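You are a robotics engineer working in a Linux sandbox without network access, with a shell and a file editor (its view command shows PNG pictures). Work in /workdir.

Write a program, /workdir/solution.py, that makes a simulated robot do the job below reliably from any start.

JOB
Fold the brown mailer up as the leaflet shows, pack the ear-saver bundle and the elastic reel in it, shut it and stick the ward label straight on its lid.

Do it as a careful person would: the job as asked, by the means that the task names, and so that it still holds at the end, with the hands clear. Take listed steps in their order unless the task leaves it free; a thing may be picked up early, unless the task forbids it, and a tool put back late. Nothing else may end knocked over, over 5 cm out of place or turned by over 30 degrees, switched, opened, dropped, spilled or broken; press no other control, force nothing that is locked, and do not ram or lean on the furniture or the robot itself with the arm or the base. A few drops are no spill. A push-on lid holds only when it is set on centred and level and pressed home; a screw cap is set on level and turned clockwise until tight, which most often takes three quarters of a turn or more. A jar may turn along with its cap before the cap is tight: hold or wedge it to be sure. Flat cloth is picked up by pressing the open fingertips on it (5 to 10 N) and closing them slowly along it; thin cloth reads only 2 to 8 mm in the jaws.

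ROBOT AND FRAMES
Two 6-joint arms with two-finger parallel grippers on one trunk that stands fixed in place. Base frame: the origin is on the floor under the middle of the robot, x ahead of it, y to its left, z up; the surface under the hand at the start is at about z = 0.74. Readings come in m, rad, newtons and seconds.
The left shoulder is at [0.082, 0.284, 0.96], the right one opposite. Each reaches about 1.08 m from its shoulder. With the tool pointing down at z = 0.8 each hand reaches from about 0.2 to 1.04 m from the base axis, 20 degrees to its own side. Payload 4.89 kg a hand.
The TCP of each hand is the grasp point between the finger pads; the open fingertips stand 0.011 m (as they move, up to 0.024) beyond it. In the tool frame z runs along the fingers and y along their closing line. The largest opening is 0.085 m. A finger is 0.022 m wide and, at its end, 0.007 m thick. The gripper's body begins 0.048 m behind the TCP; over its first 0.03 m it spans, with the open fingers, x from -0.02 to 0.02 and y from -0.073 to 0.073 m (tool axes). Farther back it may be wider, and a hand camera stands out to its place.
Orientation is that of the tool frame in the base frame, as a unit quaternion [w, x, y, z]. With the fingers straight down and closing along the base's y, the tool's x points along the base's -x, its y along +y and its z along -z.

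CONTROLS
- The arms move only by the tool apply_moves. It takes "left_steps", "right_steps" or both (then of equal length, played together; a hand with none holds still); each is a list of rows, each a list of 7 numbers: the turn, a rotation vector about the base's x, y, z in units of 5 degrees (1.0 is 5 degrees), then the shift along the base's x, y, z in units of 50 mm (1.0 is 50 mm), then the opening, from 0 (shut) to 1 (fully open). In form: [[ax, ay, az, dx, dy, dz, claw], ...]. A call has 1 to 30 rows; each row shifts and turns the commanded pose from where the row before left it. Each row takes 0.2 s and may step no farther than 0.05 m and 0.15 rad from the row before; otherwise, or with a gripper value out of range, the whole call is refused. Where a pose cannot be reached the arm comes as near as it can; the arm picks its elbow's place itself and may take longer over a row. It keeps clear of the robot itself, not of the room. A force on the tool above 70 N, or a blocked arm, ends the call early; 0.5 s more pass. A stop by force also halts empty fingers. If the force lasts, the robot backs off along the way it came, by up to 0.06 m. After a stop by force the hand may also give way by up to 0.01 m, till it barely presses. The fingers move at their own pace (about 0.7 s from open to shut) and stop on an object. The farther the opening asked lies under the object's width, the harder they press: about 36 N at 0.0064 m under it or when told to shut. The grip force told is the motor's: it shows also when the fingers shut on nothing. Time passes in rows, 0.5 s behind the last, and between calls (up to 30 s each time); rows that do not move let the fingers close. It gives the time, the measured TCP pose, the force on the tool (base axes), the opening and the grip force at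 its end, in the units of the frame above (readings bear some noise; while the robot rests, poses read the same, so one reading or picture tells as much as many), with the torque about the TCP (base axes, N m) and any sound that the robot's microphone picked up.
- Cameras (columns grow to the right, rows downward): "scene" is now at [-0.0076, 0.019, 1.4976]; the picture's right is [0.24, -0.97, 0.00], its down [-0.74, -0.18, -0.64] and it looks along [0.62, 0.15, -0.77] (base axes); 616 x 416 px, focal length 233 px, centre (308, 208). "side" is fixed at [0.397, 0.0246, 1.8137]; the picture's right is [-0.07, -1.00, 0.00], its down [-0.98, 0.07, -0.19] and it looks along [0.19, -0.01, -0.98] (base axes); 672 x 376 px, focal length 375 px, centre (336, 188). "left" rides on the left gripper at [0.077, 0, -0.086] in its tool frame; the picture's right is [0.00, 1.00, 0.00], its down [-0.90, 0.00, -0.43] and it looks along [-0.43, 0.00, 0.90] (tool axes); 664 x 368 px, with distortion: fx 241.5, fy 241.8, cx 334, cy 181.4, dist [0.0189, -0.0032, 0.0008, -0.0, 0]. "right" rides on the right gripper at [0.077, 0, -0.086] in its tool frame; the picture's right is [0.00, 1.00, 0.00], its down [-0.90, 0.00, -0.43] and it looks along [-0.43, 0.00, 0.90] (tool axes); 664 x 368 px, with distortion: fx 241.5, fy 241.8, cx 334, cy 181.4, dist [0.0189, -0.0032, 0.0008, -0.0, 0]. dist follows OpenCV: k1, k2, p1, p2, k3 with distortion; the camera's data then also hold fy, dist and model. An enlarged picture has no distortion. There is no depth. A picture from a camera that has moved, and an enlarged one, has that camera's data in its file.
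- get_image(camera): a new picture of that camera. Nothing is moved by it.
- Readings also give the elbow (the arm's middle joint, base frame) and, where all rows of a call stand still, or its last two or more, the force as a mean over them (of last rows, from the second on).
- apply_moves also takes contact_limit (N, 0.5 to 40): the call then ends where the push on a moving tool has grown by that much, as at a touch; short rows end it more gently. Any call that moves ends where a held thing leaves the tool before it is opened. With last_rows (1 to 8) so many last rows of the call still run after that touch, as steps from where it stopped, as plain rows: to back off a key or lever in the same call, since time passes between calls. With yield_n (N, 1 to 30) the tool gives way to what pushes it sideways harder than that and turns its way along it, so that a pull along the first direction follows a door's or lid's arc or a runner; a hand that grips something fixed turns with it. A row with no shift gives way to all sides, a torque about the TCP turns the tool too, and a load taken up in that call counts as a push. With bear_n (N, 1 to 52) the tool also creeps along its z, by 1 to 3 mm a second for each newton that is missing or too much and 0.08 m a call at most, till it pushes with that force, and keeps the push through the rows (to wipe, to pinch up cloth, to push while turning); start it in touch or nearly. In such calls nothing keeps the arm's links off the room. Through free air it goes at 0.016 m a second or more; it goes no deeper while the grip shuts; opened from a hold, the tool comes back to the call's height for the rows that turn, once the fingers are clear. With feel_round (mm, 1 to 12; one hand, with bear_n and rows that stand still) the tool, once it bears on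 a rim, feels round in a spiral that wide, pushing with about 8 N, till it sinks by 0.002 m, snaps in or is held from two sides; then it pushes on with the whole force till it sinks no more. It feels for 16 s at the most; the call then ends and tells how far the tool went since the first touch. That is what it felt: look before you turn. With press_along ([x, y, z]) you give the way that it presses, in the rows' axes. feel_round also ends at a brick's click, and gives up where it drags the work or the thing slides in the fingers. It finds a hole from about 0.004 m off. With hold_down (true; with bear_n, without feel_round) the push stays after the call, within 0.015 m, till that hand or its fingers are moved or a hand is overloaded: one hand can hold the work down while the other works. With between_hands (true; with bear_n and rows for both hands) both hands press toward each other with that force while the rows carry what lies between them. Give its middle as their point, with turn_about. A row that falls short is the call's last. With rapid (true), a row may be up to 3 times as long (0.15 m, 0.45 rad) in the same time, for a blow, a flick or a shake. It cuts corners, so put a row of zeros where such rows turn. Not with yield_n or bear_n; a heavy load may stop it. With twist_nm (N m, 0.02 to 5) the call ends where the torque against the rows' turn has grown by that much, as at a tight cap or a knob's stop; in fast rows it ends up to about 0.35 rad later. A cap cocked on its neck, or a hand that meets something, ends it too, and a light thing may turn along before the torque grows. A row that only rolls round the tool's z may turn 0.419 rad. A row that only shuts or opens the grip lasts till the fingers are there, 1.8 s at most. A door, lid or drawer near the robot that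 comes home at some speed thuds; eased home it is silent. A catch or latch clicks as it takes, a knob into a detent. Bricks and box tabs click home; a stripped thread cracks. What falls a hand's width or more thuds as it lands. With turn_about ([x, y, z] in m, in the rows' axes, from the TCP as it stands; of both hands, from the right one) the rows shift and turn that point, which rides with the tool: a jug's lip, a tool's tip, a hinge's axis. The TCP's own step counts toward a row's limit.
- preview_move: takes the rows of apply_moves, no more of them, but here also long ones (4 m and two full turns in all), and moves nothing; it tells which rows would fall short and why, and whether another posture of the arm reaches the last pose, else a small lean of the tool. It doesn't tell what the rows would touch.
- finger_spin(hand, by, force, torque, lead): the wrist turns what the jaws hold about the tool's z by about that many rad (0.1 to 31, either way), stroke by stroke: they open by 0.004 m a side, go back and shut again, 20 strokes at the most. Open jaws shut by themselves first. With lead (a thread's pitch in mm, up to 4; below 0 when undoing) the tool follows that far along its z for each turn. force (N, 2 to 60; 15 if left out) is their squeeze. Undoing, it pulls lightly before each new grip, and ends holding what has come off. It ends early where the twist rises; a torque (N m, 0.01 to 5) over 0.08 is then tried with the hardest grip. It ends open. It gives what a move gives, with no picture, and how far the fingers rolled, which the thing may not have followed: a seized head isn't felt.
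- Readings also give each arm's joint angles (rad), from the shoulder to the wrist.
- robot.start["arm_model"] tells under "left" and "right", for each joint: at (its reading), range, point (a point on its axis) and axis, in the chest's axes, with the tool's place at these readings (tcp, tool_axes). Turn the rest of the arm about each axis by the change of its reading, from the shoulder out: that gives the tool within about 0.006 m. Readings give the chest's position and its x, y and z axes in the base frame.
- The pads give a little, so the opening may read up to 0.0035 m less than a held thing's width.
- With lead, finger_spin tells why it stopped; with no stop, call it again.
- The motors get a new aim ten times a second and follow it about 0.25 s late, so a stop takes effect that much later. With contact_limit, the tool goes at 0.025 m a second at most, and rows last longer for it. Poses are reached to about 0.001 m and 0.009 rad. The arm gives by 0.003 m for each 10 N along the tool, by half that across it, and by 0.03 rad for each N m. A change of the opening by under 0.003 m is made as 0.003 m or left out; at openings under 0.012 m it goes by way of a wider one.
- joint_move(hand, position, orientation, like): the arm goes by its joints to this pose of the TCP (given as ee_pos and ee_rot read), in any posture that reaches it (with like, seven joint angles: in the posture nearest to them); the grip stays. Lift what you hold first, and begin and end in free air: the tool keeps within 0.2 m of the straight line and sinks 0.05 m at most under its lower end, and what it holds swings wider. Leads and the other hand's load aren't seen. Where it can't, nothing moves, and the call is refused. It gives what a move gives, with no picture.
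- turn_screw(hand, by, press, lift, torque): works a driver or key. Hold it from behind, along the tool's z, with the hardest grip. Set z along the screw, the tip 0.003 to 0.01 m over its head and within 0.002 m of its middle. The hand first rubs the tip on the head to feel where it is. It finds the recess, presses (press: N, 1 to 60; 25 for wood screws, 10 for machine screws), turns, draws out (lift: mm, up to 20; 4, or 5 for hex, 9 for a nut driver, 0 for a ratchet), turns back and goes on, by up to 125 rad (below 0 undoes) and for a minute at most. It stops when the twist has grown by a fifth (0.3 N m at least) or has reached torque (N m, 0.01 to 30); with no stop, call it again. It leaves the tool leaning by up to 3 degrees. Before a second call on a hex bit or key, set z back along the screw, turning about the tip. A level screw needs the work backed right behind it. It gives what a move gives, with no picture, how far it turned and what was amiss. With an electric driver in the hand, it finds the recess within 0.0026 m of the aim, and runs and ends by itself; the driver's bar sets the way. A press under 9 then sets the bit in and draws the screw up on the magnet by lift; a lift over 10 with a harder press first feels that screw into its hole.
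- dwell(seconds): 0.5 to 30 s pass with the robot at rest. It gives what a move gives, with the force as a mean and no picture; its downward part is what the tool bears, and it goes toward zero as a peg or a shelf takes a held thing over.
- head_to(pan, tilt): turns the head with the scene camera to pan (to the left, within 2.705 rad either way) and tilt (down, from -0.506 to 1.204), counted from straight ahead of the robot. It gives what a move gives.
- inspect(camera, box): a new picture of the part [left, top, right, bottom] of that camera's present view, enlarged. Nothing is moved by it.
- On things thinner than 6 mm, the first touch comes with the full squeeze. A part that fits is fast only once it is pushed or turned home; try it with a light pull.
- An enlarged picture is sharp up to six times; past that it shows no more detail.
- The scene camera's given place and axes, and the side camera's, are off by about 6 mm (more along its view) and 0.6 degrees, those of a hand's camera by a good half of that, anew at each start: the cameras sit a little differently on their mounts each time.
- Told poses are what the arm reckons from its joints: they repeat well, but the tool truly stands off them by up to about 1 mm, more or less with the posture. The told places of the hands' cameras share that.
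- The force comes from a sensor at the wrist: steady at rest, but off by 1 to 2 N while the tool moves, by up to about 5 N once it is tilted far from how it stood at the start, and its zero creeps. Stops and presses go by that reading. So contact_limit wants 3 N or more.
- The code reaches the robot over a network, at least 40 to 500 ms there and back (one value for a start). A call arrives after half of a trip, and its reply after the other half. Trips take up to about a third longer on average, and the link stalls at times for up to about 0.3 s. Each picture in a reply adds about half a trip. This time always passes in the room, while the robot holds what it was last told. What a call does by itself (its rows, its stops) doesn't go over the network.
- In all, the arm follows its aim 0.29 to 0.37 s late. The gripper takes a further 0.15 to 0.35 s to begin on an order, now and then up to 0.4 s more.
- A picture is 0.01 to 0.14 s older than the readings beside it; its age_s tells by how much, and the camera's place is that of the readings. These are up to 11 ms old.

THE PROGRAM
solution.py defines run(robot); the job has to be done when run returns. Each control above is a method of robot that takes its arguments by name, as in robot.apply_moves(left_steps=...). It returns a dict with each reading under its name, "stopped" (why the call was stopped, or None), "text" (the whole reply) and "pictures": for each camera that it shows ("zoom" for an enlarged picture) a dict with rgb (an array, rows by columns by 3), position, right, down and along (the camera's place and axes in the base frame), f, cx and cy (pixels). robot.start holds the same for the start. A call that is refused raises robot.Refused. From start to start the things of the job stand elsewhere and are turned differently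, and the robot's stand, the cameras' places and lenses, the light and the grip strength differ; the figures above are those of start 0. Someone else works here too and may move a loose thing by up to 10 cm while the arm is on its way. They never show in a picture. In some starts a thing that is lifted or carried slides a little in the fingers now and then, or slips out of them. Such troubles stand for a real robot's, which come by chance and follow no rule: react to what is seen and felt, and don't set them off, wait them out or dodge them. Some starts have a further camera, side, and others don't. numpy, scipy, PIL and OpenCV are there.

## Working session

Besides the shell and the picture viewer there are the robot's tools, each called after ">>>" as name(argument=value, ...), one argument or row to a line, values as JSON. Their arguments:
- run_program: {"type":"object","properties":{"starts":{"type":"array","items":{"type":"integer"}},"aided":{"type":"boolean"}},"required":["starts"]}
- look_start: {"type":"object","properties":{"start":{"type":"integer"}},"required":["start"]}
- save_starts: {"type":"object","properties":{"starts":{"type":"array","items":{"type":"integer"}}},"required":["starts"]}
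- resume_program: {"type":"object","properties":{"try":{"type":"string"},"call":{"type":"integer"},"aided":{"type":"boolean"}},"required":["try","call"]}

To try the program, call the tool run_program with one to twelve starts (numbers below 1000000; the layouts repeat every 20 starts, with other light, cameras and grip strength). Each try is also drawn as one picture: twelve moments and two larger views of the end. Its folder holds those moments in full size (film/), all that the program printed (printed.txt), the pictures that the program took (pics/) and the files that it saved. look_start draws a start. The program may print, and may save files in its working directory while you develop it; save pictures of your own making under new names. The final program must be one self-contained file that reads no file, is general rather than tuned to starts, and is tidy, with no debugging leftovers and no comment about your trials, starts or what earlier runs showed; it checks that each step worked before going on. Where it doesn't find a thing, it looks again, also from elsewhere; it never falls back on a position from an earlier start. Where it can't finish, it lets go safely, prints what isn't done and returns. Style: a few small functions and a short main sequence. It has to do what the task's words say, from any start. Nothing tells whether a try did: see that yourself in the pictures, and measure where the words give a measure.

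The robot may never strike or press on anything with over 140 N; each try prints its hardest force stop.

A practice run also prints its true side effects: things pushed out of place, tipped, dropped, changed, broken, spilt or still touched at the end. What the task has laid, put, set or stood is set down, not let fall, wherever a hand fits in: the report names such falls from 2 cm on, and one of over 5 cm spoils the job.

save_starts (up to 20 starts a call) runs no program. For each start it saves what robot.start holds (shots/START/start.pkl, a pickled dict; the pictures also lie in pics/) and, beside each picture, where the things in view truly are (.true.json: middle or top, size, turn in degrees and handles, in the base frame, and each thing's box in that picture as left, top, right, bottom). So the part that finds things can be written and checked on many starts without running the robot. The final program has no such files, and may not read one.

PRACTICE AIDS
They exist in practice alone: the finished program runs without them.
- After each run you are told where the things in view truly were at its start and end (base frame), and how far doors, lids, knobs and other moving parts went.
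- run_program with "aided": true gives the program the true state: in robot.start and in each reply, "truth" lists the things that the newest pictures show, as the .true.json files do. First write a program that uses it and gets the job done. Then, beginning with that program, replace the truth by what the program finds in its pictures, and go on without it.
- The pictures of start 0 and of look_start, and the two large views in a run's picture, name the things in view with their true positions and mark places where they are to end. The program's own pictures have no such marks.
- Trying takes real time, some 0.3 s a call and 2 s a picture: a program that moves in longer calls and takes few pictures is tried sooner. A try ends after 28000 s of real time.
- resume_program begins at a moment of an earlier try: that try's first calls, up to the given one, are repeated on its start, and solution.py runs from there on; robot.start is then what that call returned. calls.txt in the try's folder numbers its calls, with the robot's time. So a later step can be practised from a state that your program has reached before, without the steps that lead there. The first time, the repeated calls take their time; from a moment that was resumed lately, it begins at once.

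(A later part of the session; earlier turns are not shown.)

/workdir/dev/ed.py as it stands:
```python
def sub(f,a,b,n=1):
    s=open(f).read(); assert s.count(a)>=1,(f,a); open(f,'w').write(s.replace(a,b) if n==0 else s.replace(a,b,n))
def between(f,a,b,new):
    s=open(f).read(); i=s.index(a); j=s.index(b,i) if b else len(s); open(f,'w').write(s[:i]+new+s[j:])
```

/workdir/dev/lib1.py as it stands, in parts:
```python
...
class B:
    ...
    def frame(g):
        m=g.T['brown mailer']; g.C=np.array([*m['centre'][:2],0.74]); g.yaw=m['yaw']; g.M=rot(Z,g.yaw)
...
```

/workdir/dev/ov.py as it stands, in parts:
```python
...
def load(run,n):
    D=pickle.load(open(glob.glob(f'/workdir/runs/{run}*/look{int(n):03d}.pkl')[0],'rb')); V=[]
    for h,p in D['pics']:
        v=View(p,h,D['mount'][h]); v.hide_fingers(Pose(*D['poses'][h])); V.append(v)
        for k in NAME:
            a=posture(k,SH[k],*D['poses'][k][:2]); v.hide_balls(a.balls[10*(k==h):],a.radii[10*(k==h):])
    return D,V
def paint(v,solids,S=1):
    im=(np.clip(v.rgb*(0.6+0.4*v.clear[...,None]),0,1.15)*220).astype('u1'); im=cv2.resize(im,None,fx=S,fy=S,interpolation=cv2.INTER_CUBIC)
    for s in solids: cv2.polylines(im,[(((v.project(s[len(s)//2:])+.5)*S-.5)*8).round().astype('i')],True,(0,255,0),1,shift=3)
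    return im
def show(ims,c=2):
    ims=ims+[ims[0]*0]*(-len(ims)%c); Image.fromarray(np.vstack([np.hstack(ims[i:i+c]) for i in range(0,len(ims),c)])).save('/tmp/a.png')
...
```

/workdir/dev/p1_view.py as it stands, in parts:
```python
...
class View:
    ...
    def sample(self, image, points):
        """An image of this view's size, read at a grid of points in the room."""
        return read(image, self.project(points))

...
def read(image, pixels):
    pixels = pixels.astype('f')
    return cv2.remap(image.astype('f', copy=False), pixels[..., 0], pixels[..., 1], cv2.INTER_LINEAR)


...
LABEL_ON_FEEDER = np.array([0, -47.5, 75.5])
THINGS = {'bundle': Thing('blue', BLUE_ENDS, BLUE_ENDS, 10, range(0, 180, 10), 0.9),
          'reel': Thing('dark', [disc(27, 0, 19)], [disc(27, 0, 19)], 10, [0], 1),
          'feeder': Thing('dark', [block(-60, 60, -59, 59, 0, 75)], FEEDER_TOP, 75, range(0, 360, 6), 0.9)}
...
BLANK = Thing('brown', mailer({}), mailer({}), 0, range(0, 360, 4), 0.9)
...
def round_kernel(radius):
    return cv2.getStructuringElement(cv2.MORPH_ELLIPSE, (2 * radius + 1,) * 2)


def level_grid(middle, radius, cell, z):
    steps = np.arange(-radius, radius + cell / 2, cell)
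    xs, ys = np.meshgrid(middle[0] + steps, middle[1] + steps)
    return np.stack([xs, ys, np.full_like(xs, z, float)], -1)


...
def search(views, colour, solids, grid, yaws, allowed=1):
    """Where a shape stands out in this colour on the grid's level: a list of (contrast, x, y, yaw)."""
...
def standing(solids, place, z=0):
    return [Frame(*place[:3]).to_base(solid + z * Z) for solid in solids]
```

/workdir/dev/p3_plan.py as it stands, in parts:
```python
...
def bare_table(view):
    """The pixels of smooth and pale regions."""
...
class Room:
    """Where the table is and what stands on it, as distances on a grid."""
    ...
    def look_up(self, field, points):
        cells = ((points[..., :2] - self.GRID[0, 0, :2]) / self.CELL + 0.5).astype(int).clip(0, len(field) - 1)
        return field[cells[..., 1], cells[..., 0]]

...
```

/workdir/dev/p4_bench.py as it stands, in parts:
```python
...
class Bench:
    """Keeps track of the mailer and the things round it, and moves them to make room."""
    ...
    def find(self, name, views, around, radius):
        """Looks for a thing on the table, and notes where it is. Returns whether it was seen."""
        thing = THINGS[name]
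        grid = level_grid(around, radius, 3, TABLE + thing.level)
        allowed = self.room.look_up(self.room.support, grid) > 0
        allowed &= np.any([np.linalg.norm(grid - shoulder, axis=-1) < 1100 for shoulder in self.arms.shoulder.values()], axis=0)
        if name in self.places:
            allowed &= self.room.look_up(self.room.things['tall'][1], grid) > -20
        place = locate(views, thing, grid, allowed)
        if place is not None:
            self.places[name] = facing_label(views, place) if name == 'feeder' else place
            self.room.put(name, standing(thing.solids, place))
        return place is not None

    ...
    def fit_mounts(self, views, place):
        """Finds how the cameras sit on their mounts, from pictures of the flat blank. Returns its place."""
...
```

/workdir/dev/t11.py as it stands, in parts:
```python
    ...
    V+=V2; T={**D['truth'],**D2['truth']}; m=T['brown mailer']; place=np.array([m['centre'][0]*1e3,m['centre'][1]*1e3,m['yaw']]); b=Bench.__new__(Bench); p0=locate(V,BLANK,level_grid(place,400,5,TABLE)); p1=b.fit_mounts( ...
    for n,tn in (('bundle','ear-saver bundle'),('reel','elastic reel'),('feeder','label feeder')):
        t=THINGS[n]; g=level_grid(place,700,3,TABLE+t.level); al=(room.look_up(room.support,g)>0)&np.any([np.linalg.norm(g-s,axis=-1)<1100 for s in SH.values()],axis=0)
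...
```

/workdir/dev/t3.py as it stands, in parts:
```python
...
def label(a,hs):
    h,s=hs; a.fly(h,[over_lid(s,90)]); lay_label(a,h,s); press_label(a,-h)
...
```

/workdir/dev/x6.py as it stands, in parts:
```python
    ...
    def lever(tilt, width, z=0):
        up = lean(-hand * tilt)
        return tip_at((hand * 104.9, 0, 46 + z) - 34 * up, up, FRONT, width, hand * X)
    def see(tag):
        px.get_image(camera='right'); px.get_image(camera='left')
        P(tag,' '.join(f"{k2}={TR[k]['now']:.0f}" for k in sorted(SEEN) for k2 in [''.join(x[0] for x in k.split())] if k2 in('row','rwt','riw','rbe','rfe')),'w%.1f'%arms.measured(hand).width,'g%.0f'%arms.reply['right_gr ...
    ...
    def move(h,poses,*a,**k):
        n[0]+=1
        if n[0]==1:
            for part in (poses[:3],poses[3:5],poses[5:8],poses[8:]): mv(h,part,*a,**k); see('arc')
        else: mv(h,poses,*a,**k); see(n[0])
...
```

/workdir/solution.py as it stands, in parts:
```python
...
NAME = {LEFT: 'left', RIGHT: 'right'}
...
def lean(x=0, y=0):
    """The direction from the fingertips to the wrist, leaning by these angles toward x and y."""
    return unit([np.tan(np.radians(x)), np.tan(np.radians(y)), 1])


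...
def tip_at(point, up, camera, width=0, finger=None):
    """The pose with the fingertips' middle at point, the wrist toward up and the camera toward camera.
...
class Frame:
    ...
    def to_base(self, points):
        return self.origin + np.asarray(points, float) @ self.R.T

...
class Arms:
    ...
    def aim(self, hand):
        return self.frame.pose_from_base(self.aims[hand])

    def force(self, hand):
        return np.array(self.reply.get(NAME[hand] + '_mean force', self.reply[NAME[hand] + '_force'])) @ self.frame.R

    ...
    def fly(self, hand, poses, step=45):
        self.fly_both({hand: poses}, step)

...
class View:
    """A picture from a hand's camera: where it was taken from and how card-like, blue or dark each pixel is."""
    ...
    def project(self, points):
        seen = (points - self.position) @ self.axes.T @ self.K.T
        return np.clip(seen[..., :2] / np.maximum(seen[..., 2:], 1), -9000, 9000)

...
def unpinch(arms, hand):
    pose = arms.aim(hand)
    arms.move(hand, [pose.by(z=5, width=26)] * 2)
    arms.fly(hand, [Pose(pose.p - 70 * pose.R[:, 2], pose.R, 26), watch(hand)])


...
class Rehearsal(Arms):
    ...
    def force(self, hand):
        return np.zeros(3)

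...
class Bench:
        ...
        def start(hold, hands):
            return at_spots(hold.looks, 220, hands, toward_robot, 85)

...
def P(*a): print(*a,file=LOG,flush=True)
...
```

View /tmp/a.png

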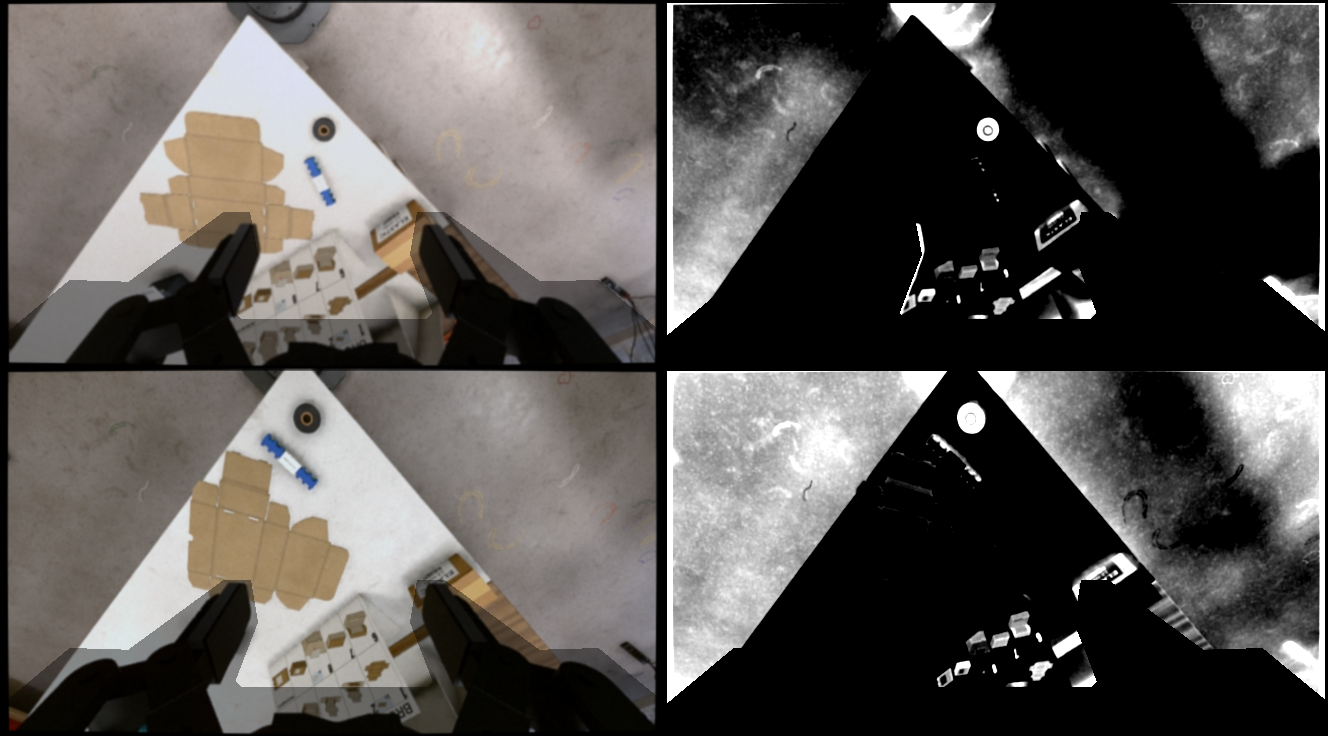

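```bash
cd /workdir/dev; cat > /tmp/v1.py <<'E'
exec(open('/workdir/dev/off.py').read())
ims=[]
for run in ('057_start235','057_start237','057_start220'):
    D,V=load(run,3); D2,V2=load(run,6); V+=V2; T={**D['truth'],**D2['truth']}; m=T['brown mailer']; place=np.array([m['centre'][0]*1e3,m['centre'][1]*1e3,m['yaw']])
    b=Bench.__new__(Bench); p=b.fit_mounts(V,place); room=Room(V,standing(BLANK.solids,p)); c=np.array(T['elastic reel']['centre'])*1e3; t=THINGS['reel']
    print(run,c,room.look_up(room.support,c),[np.round(x,2).tolist() for x in search(V,'dark',t.marks,level_grid(c,150,3,750),[0])[:2]])
    G=room.GRID; im=sum(np.dstack([v.sample(v.rgb[...,k]*v.clear,G) for k in range(3)]) for v in V)/(sum(v.sample(v.clear,G) for v in V)[...,None]+1e-3)
    im=(im.clip(0,1.1)*220).astype('u1'); im[(room.support>0)&(room.support<=8)]=(0,255,0); f=room.things['tall'][1]; im[(f>0)&(f<=8)]=(255,0,0)
    ims.append(cv2.resize(im[40:260,50:240],None,fx=2,fy=2))
show(ims,3)
E
python /tmp/v1.py
```

```text
057_start235 [453. 218. 749.] -71.55418 [[0.74, 450.0, 215.0, 0.0]]
057_start237 [302. 121. 749.] 8.0 [[0.8, 299.0, 121.0, 0.0], [0.37, 290.0, -29.0, 0.0]]
057_start220 [528. 384. 749.] 147.07822 [[0.77, 528.0, 381.0, 0.0]]
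```

View /tmp/a.png

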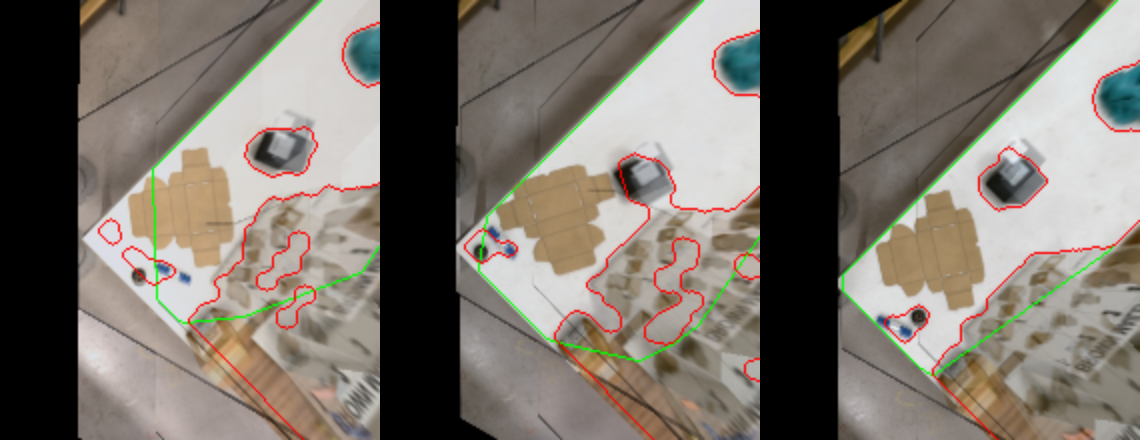

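```bash
cd /workdir/dev; cat > /tmp/v1.py <<'E'
exec(open('/workdir/dev/off.py').read())
ims=[]
for run in sys.argv[1:]:
    D,V=load(run,3); D2,V2=load(run,6); V+=V2
    for v in V:
        im=paint(v,[]); m=bare_table(v)>0; im[m]=im[m]*(0.6,1,0.6); ims.append(cv2.resize(im,None,fx=.5,fy=.5,interpolation=cv2.INTER_AREA))
show(ims,4)
E
python /tmp/v1.py 057_start235 057_start237
```

```text
(no output)
```

View /tmp/a.png

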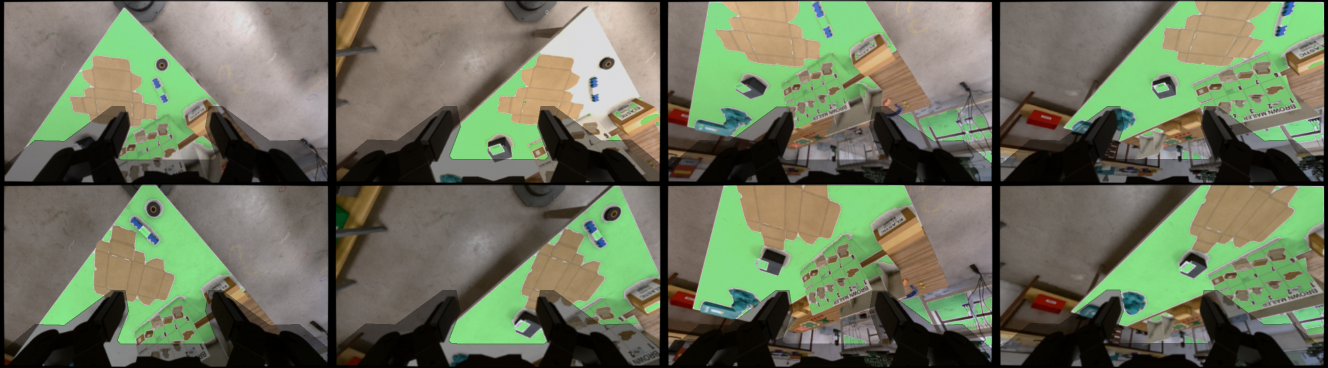

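```bash
cd /workdir/dev; python - <<'E'
exec(open('ed.py').read())
between('p3_plan.py','    labels, count = ndimage.label((shade','class Room','''    bare = np.zeros(shade.shape, 'u1')
    for roughest, darkest in ((0.1, 0.8), (0.05, 0.9)):
        labels, count = ndimage.label((shade > 0.5) & (view.brown < 0.45) & (rough < roughest) & (view.clear > 0))
        bare |= np.r_[False, ndimage.mean(shade, labels, np.arange(1, count + 1)) > darkest][labels]
    return cv2.dilate(bare, round_kernel(2))


''')
E
cat > t12.py <<'E'
exec(open('/workdir/dev/off.py').read())
import os
ims=[]
for d in sys.argv[1:]:
    run=os.path.basename(d)
    D,V=load(run,3); D2,V2=load(run,6); V+=V2; T={**D['truth'],**D2['truth']}; m=T['brown mailer']; place=np.array([m['centre'][0]*1e3,m['centre'][1]*1e3,m['yaw']])
    b=Bench.__new__(Bench); p=b.fit_mounts(V,place); known=standing(BLANK.solids,p)
    for n,tn in (('bundle','ear-saver bundle'),('reel','elastic reel'),('feeder','label feeder')):
        if tn in T: known+=standing(THINGS[n].solids,[T[tn]['centre'][0]*1e3,T[tn]['centre'][1]*1e3,T[tn]['yaw']])
    room=Room(V,known)
    G=room.GRID; im=sum(np.dstack([v.sample(v.rgb[...,k]*v.clear,G) for k in range(3)]) for v in V)/(sum(v.sample(v.clear,G) for v in V)[...,None]+1e-3)
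    im=(im.clip(0,1.1)*220).astype('u1'); im[(room.support>0)&(room.support<=8)]=(0,255,0); f=room.things['tall'][1]; im[(f>0)&(f<=8)]=(255,0,0)
    im=im[30:230,70:220].copy(); cv2.putText(im,run[9:],(2,12),0,.45,(255,255,0)); ims.append(im)
show(ims,8)
E
python t12.py ../runs/057* ../runs/053* ../runs/050_start{42,47}
```

```text
(no output)
```

View /tmp/a.png

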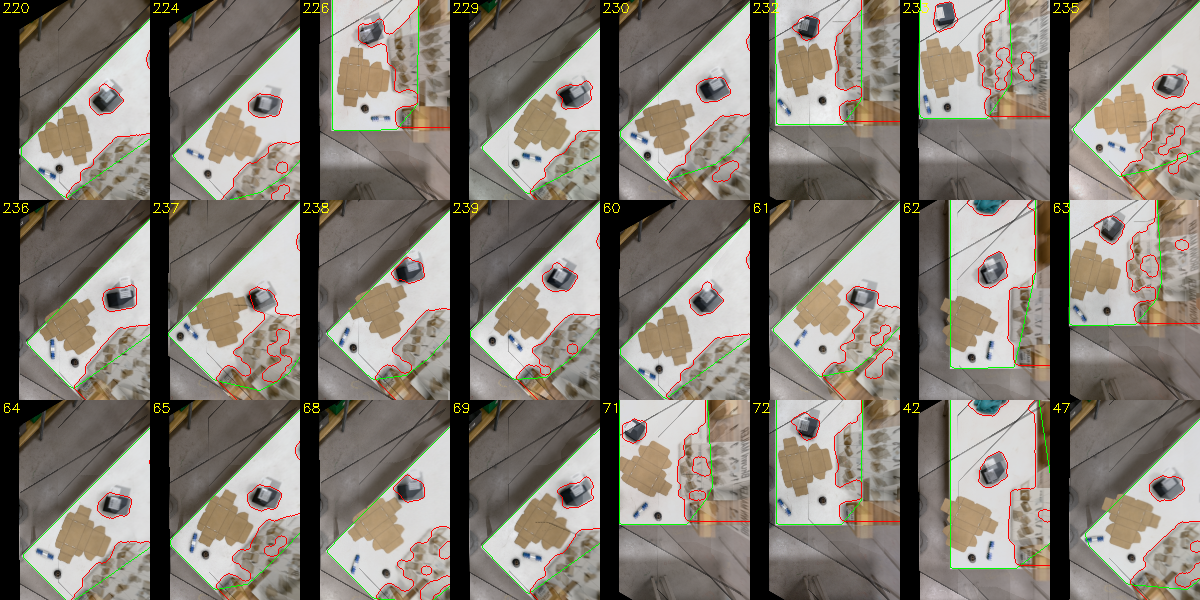

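```bash
cd /workdir/dev; python - <<'E'
exec(open('ed.py').read())
sub('p1_view.py',"range(0, 180, 10), 0.9)","range(0, 180, 10), 0.75)")
sub('p1_view.py',"10, [0], 1),","10, [0], 1.1),")
sub('p4_bench.py',"allowed = self.room.look_up(self.room.support, grid) > 0","allowed = self.room.look_up(self.room.support, grid) > -20")
E
grep -A9 "== 2" ../runs/057_start230/log.txt | cut -c1-170; sed -n '157,168p' ../runs/057_start230/calls.txt | tr '\n' ';'
cat > /tmp/v1.py <<'E'
exec(open('/workdir/dev/off.py').read())
ims=[]
for n in (160,180,182):
    D,V=load('057_start230',n); v=V[0]; t=D['truth'].get('ear-saver bundle'); print(n,t and {k:t[k] for k in t if k not in('box','name')}); ims.append(paint(v,[]))
ims.append(np.dstack([(v.blue*v.clear*255).astype('u1')]*3))
show(ims,2)
E
ls ../runs/057_start230/look1[5-8]* | xargs -n1 basename | tr '\n' ' '; python /tmp/v1.py
```

```text
== 2 call 156 t=331 wall=1000
#156 room [604 -131 283] (-1, (1, 1), -1) 
#158 find bundle [-317 -166 -259]err[-0.3 -0.0 -0.4]
#160 find bundle [-317 -164 -258]err[-0.2 1.3 -0.0]
  #164 STOP in row 6 (left hand): the held thing left the tool; the commanded p
  #164 heard: thud
#168 inbox bundle NOT SEEN
#175 find bundle NOT SEEN
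#175 find bundle NOT SEEN
#175 find bundle [-345 -158 -272]err[-6.9 0.3 -0.1] tilt90
157 337.4 s apply_moves;158 337.5 s get_image;159 339.4 s apply_moves;160 339.5 s get_image;161 341.9 s apply_moves;162 343.9 s apply_moves;163 345.2 s apply_moves;164 347.0 s apply_moves;165 350.5 s apply_moves;166 353.1 s apply_moves;167 354.7 s apply_moves;168 354.8 s get_image;look155.pkl look158.pkl look160.pkl look168.pkl look172.pkl look175.pkl look178.pkl look180.pkl look182.pkl look185.pkl look188.pkl 160 {'centre': [0.369, 0.138, 0.749], 'size': [0.14, 0.028, 0.019], 'yaw': 25.0, 'tilt': 0, 'foot_top_z': [0.74, 0.759]}
180 {'centre': [0.371, 0.161, 0.754], 'size': [0.14, 0.028, 0.019], 'yaw': 12.0, 'tilt': 90, 'foot_top_z': [0.74, 0.768]}
182 {'centre': [0.371, 0.161, 0.754], 'size': [0.14, 0.028, 0.019], 'yaw': 12.0, 'tilt': 90, 'foot_top_z': [0.74, 0.768]}
```

View /tmp/a.png

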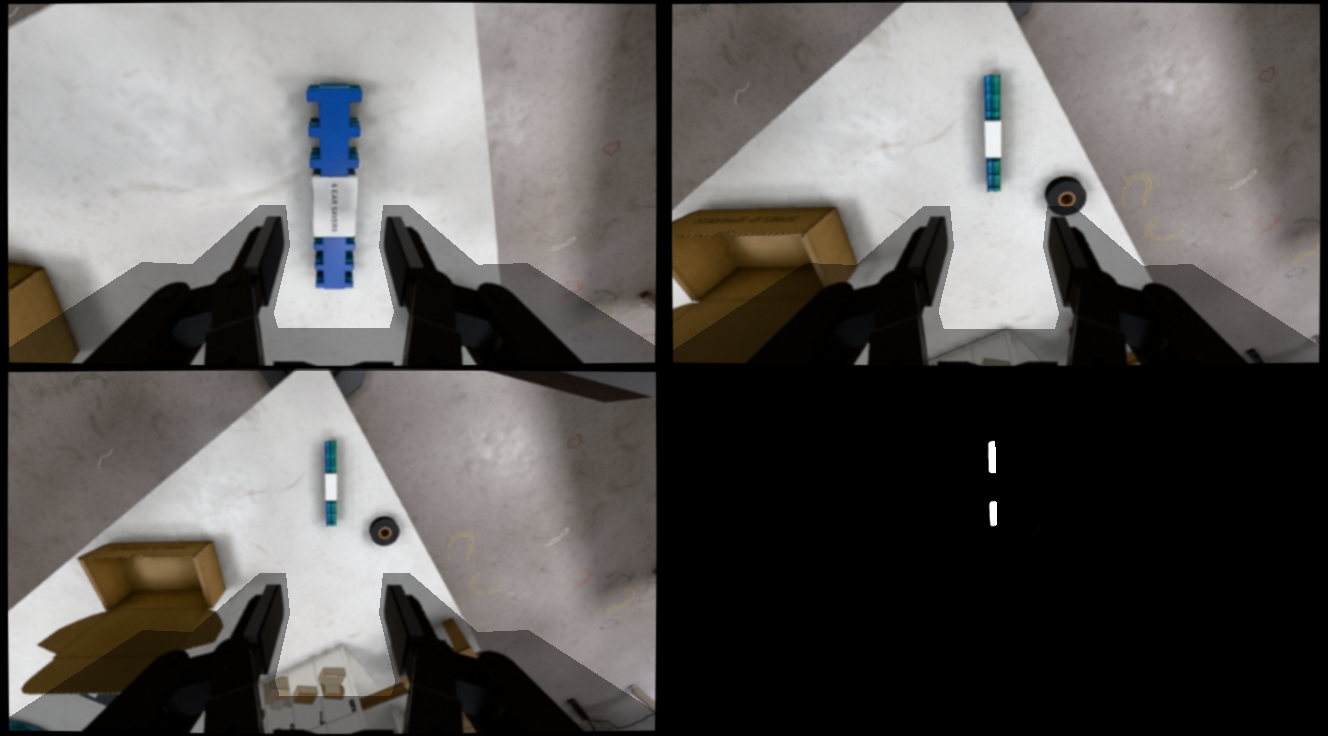

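```bash
cd /workdir/runs; for s in 224 233; do grep -A6 " cal " 057_start$s/log.txt | cut -c1-150; done; for d in 057* 053*; do grep -A2 " cal " $d/log.txt | grep meas | head -1 | sed "s/.*\] \[/$d [/" | cut -c1-70; done; grep -A9 "== 1" 057_start226/log.txt | cut -c1-170
```

```text
#27 cal err[0.7 -0.7 -0.3]
#49 meas [581 95 260] q0.92 err[-0.3 -1.0 0.6] [6 1] bw=2 fw=8
#73 meas [581 93 259] q0.86 err[0.1 -0.8 0.5] [68 17] bw=18 fw=68
#95 meas [580 91 260] q0.90 err[-0.4 -0.2 0.2] [72 13] bw=13 fw=73
#119 meas [578 90 261] q0.90 err[-0.8 -0.3 -0.2] [75 13] bw=13 fw=75
#119 FAIL Failed('the front wall did not come up') @ fold_walls 
 #120 end bw=13 fw=75 err[-0.8 -0.3 -0.2]
#65 cal err[-0.7 0.3 0.5]
#89 meas [406 -246 258] q0.92 err[-1.3 -0.1 -0.0] [68 0] bw=3 fw=68 l=-4
#113 meas [403 -247 259] q0.91 err[-1.1 0.3 -0.1] [72 10] bw=10 fw=72
#136 meas [403 -248 259] q0.92 err[-1.0 -0.0 0.0] [74 9] bw=9 fw=74
#158 meas [401 -248 259] q0.93 err[-0.9 0.3 0.2] [76 9] bw=9 fw=76
#158 FAIL Failed('the front wall did not come up') @ fold_walls 
 #159 end bw=9 fw=76 err[-0.9 0.3 0.2]
057_start224 [6 1] bw=2 fw=8
057_start226 [67 20] bw=20 fw=67
057_start229 [68 20] bw=20 fw=68
057_start230 [68 19] bw=20 fw=68
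057_start232 [68 20] bw=20 fw=68
057_start233 [68 0] bw=3 fw=68 l=-4
057_start236 [68 19] bw=20 fw=68
057_start238 [67 19] bw=19 fw=68
057_start239 [67 20] bw=20 fw=67
053_start61 [67 20] bw=20 fw=68
053_start62 [68 19] bw=20 fw=68
053_start63 [67 20] bw=20 fw=68
053_start64 [68 20] bw=20 fw=68
053_start65 [67 19] bw=19 fw=67
053_start68 [68 19] bw=20 fw=68
053_start71 [68 19] bw=19 fw=68
053_start72 [67 19] bw=20 fw=68
== 1 call 84 t=208 wall=575
#94 meas [441 -288 281] q0.64 err[0.5 0.4 0.2]  
#105 meas [427 -285 280] q0.61 err[0.5 0.0 -0.5]  
#106 room [427 -285 280] -1 tip15
#108 meas [427 -285 280] q0.86 err[0.5 -0.3 -0.3] [67 88] 
#113 meas [427 -287 279] q0.85 err[0.9 -2.1 -0.9] [87] rbe=-35
 #121 fold_ears bw=86 lbe=79 lfe=82 err[-0.1 -2.0 -0.9]
  #132 heard: click, click
 #138 roll_side  err[1.1 -1.1 0.1]
#144 meas [427 -288 280] q0.82 err[0.9 -1.2 0.5] [89] 
```

```bash
cd /workdir/runs; grep -A9 "#144 meas" 057_start226/log.txt | cut -c1-170; for d in 057*; do grep -E "fold_ears|heard|roll_side" $d/log.txt | grep -v thud| sed 's/err.*//; s/heard: //; s/fold_ears/E/; s/roll_side/R/' | tr -d '\n' | sed "s/^/${d:9}/; s/  */ /g"; echo; done | grep .; sed -n '145,184p' 057_start226/calls.txt | awk '{printf "%s:%s ",$1,$2}'; ls 057_start226/film
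```

```text
#144 meas [427 -288 280] q0.82 err[0.9 -1.2 0.5] [89] 
 #152 fold_ears rbe=79 err[-0.1 -1.1 0.5]
  #161 STOP in row 3 (right hand): the held thing left the tool; the commanded 
 #184 roll_side rbe=86 riw=73 row=53 rwt=39 err[-1.2 -1.9 0.5]
#184 FAIL Failed('the right side wall did not click home') @ fold_sides 
 #185 end rbe=86 riw=73 row=53 rwt=39 err[-1.2 -1.9 0.5]
226 #121 E bw=86 lbe=79 lfe=82 #132 click, click #138 R #152 E rbe=79 #184 R rbe=86 riw=73 row=53 rwt=39 
229 #110 E lbe=77 lfe=84 #120 click, click #126 R #140 E rbe=80 rfe=85 #153 click, click #159 R riw=97 rwt=82 
230 #102 E bw=85 lbe=77 lfe=81 #114 click, click #120 R #134 E rbe=83 #144 click, click #150 R 
232 #110 E bw=86 lbe=82 lfe=82 #123 click, click #129 R #143 E rbe=79 rfe=83 #153 click, click #159 R riw=86 
236 #130 E bw=86 lbe=78 lfe=82 #141 click, click #147 R #161 E rbe=78 rfe=84 #172 click, click #178 R 
238 #97 E bw=85 lbe=79 lfe=82 #107 click, click #113 R #127 E rbe=77 #138 click, click #144 R 
239 #80 E bw=86 lbe=82 lfe=81 #92 click, click #98 R #112 E rbe=82 #123 click, click #129 R 
145:340.9 146:343.0 147:346.6 148:348.6 149:350.8 150:355.1 151:357.1 152:357.3 153:359.8 154:361.2 155:362.6 156:365.4 157:369.2 158:371.4 159:373.6 160:375.6 161:377.5 162:378.5 163:380.7 164:382.0 165:383.8 166:385.1 167:387.1 168:388.6 169:390.7 170:392.6 171:394.4 172:395.6 173:397.7 174:399.1 175:401.2 176:403.1 177:404.3 178:405.5 179:407.6 180:409.0 181:410.8 182:412.4 183:413.8 184:414.0 00_0s.png
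01_28s.png
02_60s.png
03_85s.png
04_106s.png
05_128s.png
06_164s.png
07_208s.png
08_247s.png
09_290s.png
10_360s.png
11_422s.png
```

```bash
cd /workdir/dev; cat x6.py; grep -v "^#" ../runs/056*/log.txt | cut -c1-100 | head -20
```

```text
def run(robot):
    px=Proxy(robot); arms=Arms(px); AIDED[0]=True; CAMS[:]=['side']; hand=RIGHT
    arms.frame=Frame(*pickle.load(open('/workdir/runs/053_start72/look139.pkl','rb'))['frame'])
    def inner(x, z, width=0, outward=0): return tip_at((hand * x, 0, z), lean(hand * outward), FRONT, width, -hand * X)
    def lever(tilt, width, z=0):
        up = lean(-hand * tilt)
        return tip_at((hand * 104.9, 0, 46 + z) - 34 * up, up, FRONT, width, hand * X)
    def see(tag):
        px.get_image(camera='right'); px.get_image(camera='left')
        P(tag,' '.join(f"{k2}={TR[k]['now']:.0f}" for k in sorted(SEEN) for k2 in [''.join(x[0] for x in k.split())] if k2 in('row','rwt','riw','rbe','rfe')),'w%.1f'%arms.measured(hand).width,'g%.0f'%arms.reply['right_grasp_force'],V(arms.force(hand)),terr('mailer',arms.frame.place,arms.frame))
    arms.aims[hand]=arms.aims[hand]._replace(width=0); arms.aims[-hand]=arms.aims[-hand]._replace(width=0)
    mv=arms.move; n=[0]
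    def move(h,poses,*a,**k):
        n[0]+=1
        if n[0]==1:
            for part in (poses[:3],poses[3:5],poses[5:8],poses[8:]): mv(h,part,*a,**k); see('arc')
        else: mv(h,poses,*a,**k); see(n[0])
    arms.move=move
    roll_side(arms,hand)
arc rbe=90 rfe=90 riw=5 row=90 rwt=7 w0.0 g25 [2 1 -0] err[-0.6 -0.6 -0.3]
arc rbe=90 rfe=90 riw=11 row=90 rwt=31 w0.0 g25 [4 1 1] err[-0.6 -0.6 -0.3]
arc rbe=90 rfe=90 riw=9 row=90 rwt=75 w0.0 g26 [2 -1 4] err[-0.6 -0.6 -0.3]
arc rbe=90 rfe=90 riw=8 row=90 rwt=83 w0.0 g21 [1 -0 2] err[-0.6 -0.6 -0.3]
2 rbe=88 rfe=89 riw=8 row=77 rwt=93 w72.8 g1 [-1 0 1] err[-0.6 -0.6 -0.3]
3 rbe=88 rfe=89 riw=66 row=80 rwt=57 w68.8 g2 [-0 1 6] err[-0.6 -0.6 -0.3]
  #19 STOP in row 6 (right hand): the held thing left the tool; the commanded 
4 rbe=89 rfe=89 riw=83 row=89 rwt=83 w22.0 g0 [-1 1 -0] err[-0.6 -0.6 -0.3]
5 rbe=90 rfe=90 riw=106 row=90 rwt=70 w13.3 g8 [-2 -0 9] err[-0.6 -0.6 -0.3]
6 rbe=90 rfe=90 riw=101 row=90 rwt=79 w14.8 g11 [-4 1 4] err[-1.6 -0.5 -0.3]
  #29 heard: click, click
7 rbe=90 rfe=90 riw=101 row=90 rwt=80 w16.8 g21 [-4 2 4] err[-1.6 -0.5 -0.3]
8 rbe=90 rfe=90 riw=100 row=90 rwt=80 w22.4 g0 [-0 0 -0] err[-0.6 -1.6 -0.3]
9 rbe=90 rfe=90 riw=100 row=90 rwt=80 w30.4 g0 [-1 1 -1] err[-0.6 -1.6 -0.3]
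10 rbe=90 rfe=90 riw=100 row=90 rwt=80 w0.0 g25 [-0 1 1] err[-0.6 -1.6 -0.3]
11 rbe=90 rfe=90 riw=85 row=90 rwt=95 w0.0 g25 [-2 -5 22] err[-0.6 -1.6 -0.3]
12 rbe=90 rfe=90 riw=85 row=90 rwt=95 w30.0 g0 [-0 0 -0] err[-0.6 -1.6 -0.3]
 #47 roll_side riw=85 err[-0.6 -1.6 -0.3]
```

```bash
cd /workdir/dev; sed -i 's#053_start72/look139#057_start226/look144#' x6.py; ./mkd; cat x6.py >> ../solution.py; ls ../runs/057_start226/look14*
```

```text
../runs/057_start226/look144.pkl
```

>>> resume_program(
  try="057_start226",
  call=156,
  aided=true,
)

```text
start 226: the program ran to its end; ended at 397 s after 43 calls; force stops 0; side effects: sp mailer left side is still touched; sp mailer left inner is still touched; picture: runs/058_start226/film.png
truly, at the start (base frame, m): brown mailer middle [0.487, -0.344, 0.741], turned -83.0 degrees; ear-saver bundle middle [0.702, -0.015, 0.749], turned -1.0 degrees; brown mailer inside top [0.491, -0.343, 0.743], turned -83.0 degrees; elastic reel middle [0.577, -0.093, 0.749], turned 73.0 degrees; ward label middle [0.564, -0.657, 0.815], turned -111.0 degrees; brown mailer right front ear middle [0.416, -0.478, 0.741], turned to -0.0 degrees (shut 90.0, open 0.0); brown mailer right outer wall middle [0.503, -0.478, 0.741], turned to -0.0 degrees (shut 90.0, open 0.0); brown mailer right wall top middle [0.508, -0.512, 0.741], turned to 0.0 degrees (shut 90.0, open 0.0); brown mailer left inner wall middle [0.463, -0.141, 0.741], turned to 0.0 degrees (shut 90.0, open 0.0); brown mailer right inner wall middle [0.512, -0.546, 0.741], turned to 0.0 degrees (shut 90.0, open 0.0); brown mailer front wall middle [0.4, -0.354, 0.741], turned to 0.0 degrees (shut 90.0, open 0.0); brown mailer left wall top middle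 [0.467, -0.175, 0.741], turned to 0.0 degrees (shut 90.0, open 0.0); brown mailer right back ear middle [0.588, -0.457, 0.741], turned to 0.0 degrees (shut 90.0, open 0.0); brown mailer left outer wall middle [0.471, -0.21, 0.741], turned to -0.0 degrees (shut 90.0, open 0.0); brown mailer left back ear middle [0.558, -0.209, 0.741], turned to 0.0 degrees (shut 90.0, open 0.0); brown mailer back wall middle [0.575, -0.333, 0.741], turned to -0.0 degrees (shut 90.0, open 0.0)
truly, at the end (base frame, m): brown mailer middle [0.429, -0.288, 0.741], turned -81.0 degrees; ear-saver bundle middle [0.702, -0.015, 0.749], turned -1.0 degrees; brown mailer inside top [0.433, -0.287, 0.743], turned -81.0 degrees; elastic reel middle [0.585, -0.094, 0.749], turned 73.0 degrees; ward label middle [0.564, -0.657, 0.815], turned -111.0 degrees; brown mailer left wall top middle [0.413, -0.189, 0.804], turned to 90.2 degrees (shut 90.0, open 0.0); brown mailer left inner wall middle [0.414, -0.192, 0.773], turned to 90.2 degrees (shut 90.0, open 0.0); brown mailer left outer wall middle [0.412, -0.186, 0.773], turned to 89.9 degrees (shut 90.0, open 0.0); brown mailer right wall top middle [0.445, -0.387, 0.804], turned to 93.8 degrees (shut 90.0, open 0.0); brown mailer left front ear middle [0.382, -0.194, 0.772], turned to 89.5 degrees (shut 90.0, open 0.0); brown mailer left back ear middle [0.444, -0.184, 0.772], turned to 89.5 degrees (shut 90.0, open 0.0); brown mailer right lid wing middle [0.505, -0.392, 0.86], turned to 0.5 degrees (shut 90.0, open 0.0); brown mailer right outer wall middle [0.446, -0.39, 0.773], turned to 89.6 degrees (shut 90.0, open 0.0); brown mailer right inner wall middle [0.444, -0.383, 0.773], turned to 85.6 degrees (shut 90.0, open 0.0); brown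 mailer right front ear middle [0.414, -0.392, 0.772], turned to 89.5 degrees (shut 90.0, open 0.0); brown mailer right back ear middle [0.477, -0.381, 0.772], turned to 89.5 degrees (shut 90.0, open 0.0)
truly, parts that move: brown mailer right front ear turns from 90 (shut) to 0 (open) degrees: -0 at the start, -0.3 to 160.6 on the way, 89.5 at the end; brown mailer right outer wall turns from 90 (shut) to 0 (open) degrees: -0 at the start, -0 to 90.4 on the way, 89.6 at the end; brown mailer right wall top turns from 90 (shut) to 0 (open) degrees: 0 at the start, 0 to 94.8 on the way, 93.8 at the end; brown mailer left inner wall turns from 90 (shut) to 0 (open) degrees: 0 at the start, 0 to 108.4 on the way, 90.2 at the end; brown mailer right inner wall turns from 90 (shut) to 0 (open) degrees: 0 at the start, 0 to 97.2 on the way, 85.6 at the end; brown mailer front wall turns from 90 (shut) to 0 (open) degrees: 0 at the start, 0 to 133.9 on the way, 89.9 at the end; brown mailer left wall top turns from 90 (shut) to 0 (open) degrees: 0 at the start, -1 to 90.3 on the way, 90.2 at the end; brown mailer right back ear turns from 90 (shut) to 0 (open) degrees: 0 at the start, -63 to 155.4 on the way, 89.5 at the end
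```

```bash
cd /workdir; cat runs/058*/log.txt | cut -c1-100
```

```text
arc rbe=90 rfe=90 riw=5 row=90 rwt=8 w0.0 g23 [1 -0 0] err[-1.1 -1.8 0.1]
arc rbe=90 rfe=90 riw=11 row=90 rwt=32 w0.0 g23 [4 1 2] err[-1.1 -1.8 0.1]
arc rbe=90 rfe=90 riw=9 row=90 rwt=78 w0.0 g23 [0 -0 4] err[-1.1 -1.8 0.1]
arc rbe=90 rfe=90 riw=8 row=90 rwt=83 w0.0 g23 [-0 -1 3] err[-1.1 -1.8 0.1]
2 rbe=89 rfe=89 riw=8 row=81 rwt=90 w72.5 g0 [-1 -0 2] err[-1.1 -1.8 0.1]
3 rbe=89 rfe=89 riw=49 row=83 rwt=73 w68.6 g1 [-1 -1 5] err[-1.1 -1.8 0.1]
4 rbe=90 rfe=90 riw=67 row=90 rwt=95 w21.8 g15 [-1 -4 25] err[-1.1 -1.8 0.1]
5 rbe=89 rfe=89 riw=82 row=89 rwt=84 w19.1 g42 [-11 -4 37] err[-1.1 -1.8 0.1]
  #25 heard: click, click
6 rbe=90 rfe=90 riw=97 row=90 rwt=83 w14.8 g15 [-6 -0 17] err[-1.1 -1.8 0.1]
7 rbe=90 rfe=90 riw=96 row=90 rwt=83 w21.8 g2 [2 -1 0] err[-1.1 -1.8 0.1]
8 rbe=90 rfe=90 riw=96 row=90 rwt=83 w30.0 g0 [-1 -0 1] err[-1.1 -1.8 0.1]
9 rbe=90 rfe=90 riw=96 row=90 rwt=83 w0.0 g33 [-1 0 0] err[-1.1 -1.8 0.1]
10 rbe=90 rfe=90 riw=86 row=90 rwt=95 w0.0 g33 [-3 -3 20] err[-1.1 -1.8 0.1]
11 rbe=90 rfe=90 riw=86 row=90 rwt=94 w30.0 g0 [-2 -0 0] err[-1.1 -1.8 0.1]
 #43 roll_side riw=86 err[-1.1 -1.8 0.1]
```

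```bash
cd /workdir/dev; python - <<'E'
s=open('x6.py').read()
s=s[:s.index("    arms.aims[hand]=arms")]+'''    P(robot.start['stopped']); arms.aims[-hand]=arms.aims[-hand]._replace(width=0); arms.aims[hand]=arms.aims[hand]._replace(width=11)
    P(V(arms.aim(hand).p-lever(0,11).p,1),V(arms.force(-hand)),V(arms.aim(-hand).tip,1)); see('start')
    arms.move(hand,[lever(0,11)]); see('w11')
    for width, z in ((11, 0), (13, -2)):
        arms.move(hand, [lever(0, 17, z + 2), lever(0, width, z + 1), lever(0, width, z)]) if width==13 else 0
        for tilts in ((3, 6, 9), (11, 13), (15, 17), (19, 21)):
            arms.move(hand, [lever(tilt, width, z) for tilt in tilts]); see(tilts[-1])
        arms.move(hand, [lever(0.7 * tilts[-1], 16, 2), lever(0.35 * tilts[-1], 20, 4), lever(0, 22, 4)]); see('back')
'''
open('x7.py','w').write(s)
E
./mkd; cat x7.py >> ../solution.py
```

```text
(no output)
```

>>> resume_program(
  try="057_start226",
  call=161,
  aided=true,
)

```text
start 226: the program ran to its end; ended at 403 s after 36 calls; force stops 0; side effects: sp mailer right side is still touched; sp mailer right inner is still touched; sp mailer left side is still touched; sp mailer left inner is still touched; picture: runs/059_start226/film.png
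truly, at the start (base frame, m): brown mailer middle [0.487, -0.344, 0.741], turned -83.0 degrees; ear-saver bundle middle [0.702, -0.015, 0.749], turned -1.0 degrees; brown mailer inside top [0.491, -0.343, 0.743], turned -83.0 degrees; elastic reel middle [0.577, -0.093, 0.749], turned 73.0 degrees; ward label middle [0.564, -0.657, 0.815], turned -111.0 degrees; brown mailer right front ear middle [0.416, -0.478, 0.741], turned to -0.0 degrees (shut 90.0, open 0.0); brown mailer right outer wall middle [0.503, -0.478, 0.741], turned to -0.0 degrees (shut 90.0, open 0.0); brown mailer right wall top middle [0.508, -0.512, 0.741], turned to 0.0 degrees (shut 90.0, open 0.0); brown mailer left inner wall middle [0.463, -0.141, 0.741], turned to 0.0 degrees (shut 90.0, open 0.0); brown mailer right inner wall middle [0.512, -0.546, 0.741], turned to 0.0 degrees (shut 90.0, open 0.0); brown mailer front wall middle [0.4, -0.354, 0.741], turned to 0.0 degrees (shut 90.0, open 0.0); brown mailer left wall top middle [0.467, -0.175, 0.741], turned to 0.0 degrees (shut 90.0, open 0.0); brown mailer right back ear middle [0.588, -0.457, 0.741], turned to 0.0 degrees (shut 90.0, open 0.0); brown mailer left outer wall middle [0.471, -0.21, 0.741], turned to -0.0 degrees (shut 90.0, open 0.0); brown mailer left back ear middle [0.558, -0.209, 0.741], turned to 0.0 degrees (shut 90.0, open 0.0); brown mailer back wall middle [0.575, -0.333, 0.741], turned to -0.0 degrees (shut 90.0, open 0.0)
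truly, at the end (base frame, m): brown mailer middle [0.429, -0.288, 0.742], turned -81.0 degrees; ear-saver bundle middle [0.702, -0.015, 0.749], turned -1.0 degrees; brown mailer inside top [0.433, -0.287, 0.743], turned -81.0 degrees; elastic reel middle [0.585, -0.094, 0.749], turned 73.0 degrees; ward label middle [0.564, -0.657, 0.815], turned -111.0 degrees; brown mailer right inner wall middle [0.443, -0.377, 0.778], turned to 104.7 degrees (shut 90.0, open 0.0); brown mailer right outer wall middle [0.445, -0.39, 0.774], turned to 89.1 degrees (shut 90.0, open 0.0); brown mailer left wall top middle [0.413, -0.189, 0.805], turned to 90.1 degrees (shut 90.0, open 0.0); brown mailer left inner wall middle [0.413, -0.192, 0.774], turned to 90.3 degrees (shut 90.0, open 0.0); brown mailer left outer wall middle [0.412, -0.186, 0.773], turned to 89.9 degrees (shut 90.0, open 0.0); brown mailer right wall top middle [0.445, -0.387, 0.807], turned to 61.0 degrees (shut 90.0, open 0.0); brown mailer right front ear middle [0.413, -0.392, 0.772], turned to 89.5 degrees (shut 90.0, open 0.0); brown mailer right back ear middle [0.477, -0.381, 0.773], turned to 89.4 degrees (shut 90.0, open 0.0); brown mailer left front ear middle [0.381, -0.194, 0.772], turned to 89.5 degrees (shut 90.0, open 0.0); brown mailer left back ear middle [0.445, -0.184, 0.772], turned to 89.5 degrees (shut 90.0, open 0.0); brown mailer left lid wing middle [0.469, -0.164, 0.86], turned to 0.1 degrees (shut 90.0, open 0.0)
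truly, parts that move: brown mailer right front ear turns from 90 (shut) to 0 (open) degrees: -0 at the start, -0 to 90 on the way, 89.5 at the end; brown mailer right outer wall turns from 90 (shut) to 0 (open) degrees: -0 at the start, -0 to 90.4 on the way, 89.1 at the end; brown mailer right wall top turns from 90 (shut) to 0 (open) degrees: 0 at the start, 0 to 95 on the way, 61 at the end; brown mailer left inner wall turns from 90 (shut) to 0 (open) degrees: 0 at the start, 0 to 90.3 on the way, 90.3 at the end; brown mailer right inner wall turns from 90 (shut) to 0 (open) degrees: 0 at the start, 0 to 110.7 on the way, 104.7 at the end; brown mailer front wall turns from 90 (shut) to 0 (open) degrees: 0 at the start, 0 to 0 on the way, 0 at the end; brown mailer left wall top turns from 90 (shut) to 0 (open) degrees: 0 at the start, 0 to 90.2 on the way, 90.1 at the end; brown mailer right back ear turns from 90 (shut) to 0 (open) degrees: 0 at the start, 0 to 90 on the way, 89.4 at the end
```

```bash
cd /workdir; cat runs/059*/log.txt | sed 's/err.*//' | cut -c1-260
```

```text
stopped in row 3 (right hand): the held thing left the tool; the commanded pose is now the measured one
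[0.9 0.6 0.3] [-0 -0 1] [-99.6 1.2 24.5]
start rbe=90 rfe=90 riw=109 row=90 rwt=70 w14.4 g0 [-2 0 1] 
w11 rbe=90 rfe=90 riw=109 row=90 rwt=70 w11.3 g0 [-1 -0 1] 
9 rbe=90 rfe=90 riw=111 row=90 rwt=69 w14.4 g18 [-4 -1 3] 
13 rbe=90 rfe=90 riw=110 row=90 rwt=70 w16.0 g26 [-5 -1 7] 
17 rbe=90 rfe=90 riw=108 row=90 rwt=72 w18.7 g36 [-8 -1 9] 
21 rbe=90 rfe=90 riw=107 row=90 rwt=73 w21.8 g37 [-9 -1 9] 
back rbe=89 rfe=89 riw=103 row=89 rwt=62 w21.8 g0 [-1 1 1] 
9 rbe=90 rfe=90 riw=110 row=90 rwt=70 w14.8 g8 [-3 -1 2] 
13 rbe=90 rfe=90 riw=110 row=90 rwt=70 w17.5 g21 [-4 -1 5] 
17 rbe=90 rfe=90 riw=110 row=90 rwt=70 w20.3 g38 [-5 -3 9] 
21 rbe=90 rfe=90 riw=109 row=90 rwt=71 w22.6 g37 [-8 -1 10] 
back rbe=89 rfe=90 riw=105 row=89 rwt=61 w21.8 g1 [-1 0 0] 
```

```bash
cd /workdir/dev; python - <<'E'
s=open('x7.py').read()
s=s[:s.index("    P(robot.start['stopped'])")]+'''    arms.aims[-hand]=arms.aims[-hand]._replace(width=0); arms.aims[hand]=arms.aims[hand]._replace(width=11)
    def zoom(n,cam=1):
        pic=px.get_image(camera=NAME[cam])['pictures'][NAME[cam]]; v=View(pic,cam); c=v.project(arms.frame.to_base((95,-28 if cam==1 else 0,6))).astype(int); c=np.clip(c,(45,30),(619,338))
        _Im.fromarray(px.inspect(camera=NAME[cam],box=[int(c[0]-45),int(c[1]-30),int(c[0]+45),int(c[1]+30)])['pictures']['zoom']['rgb']).resize((600,400)).save(n+'.png')
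    unpinch(arms,-hand); arms.fly(-hand,[tip_at((-20,10,75),lean(-50),Y*0+Z,85)])
    arms.move(hand,[lever(0,17,2)]*2); see('w17'); zoom('z0',-1)
    arms.move(hand,[lever(0,11,0)]*2); see('w11'); zoom('z1',-1)
    for w,t,z in ((13,0,-4),(13,0,-7),(11,0,-7),(11,0,0),(9,0,0),(9,0,-7)):
        arms.move(hand,[lever(t,w,z)]*2,4); see((w,t,z))
        if arms.clicks: break
'''
open('x8.py','w').write(s)
E
./mkd; cat x8.py >> ../solution.py
```

```text
(no output)
```

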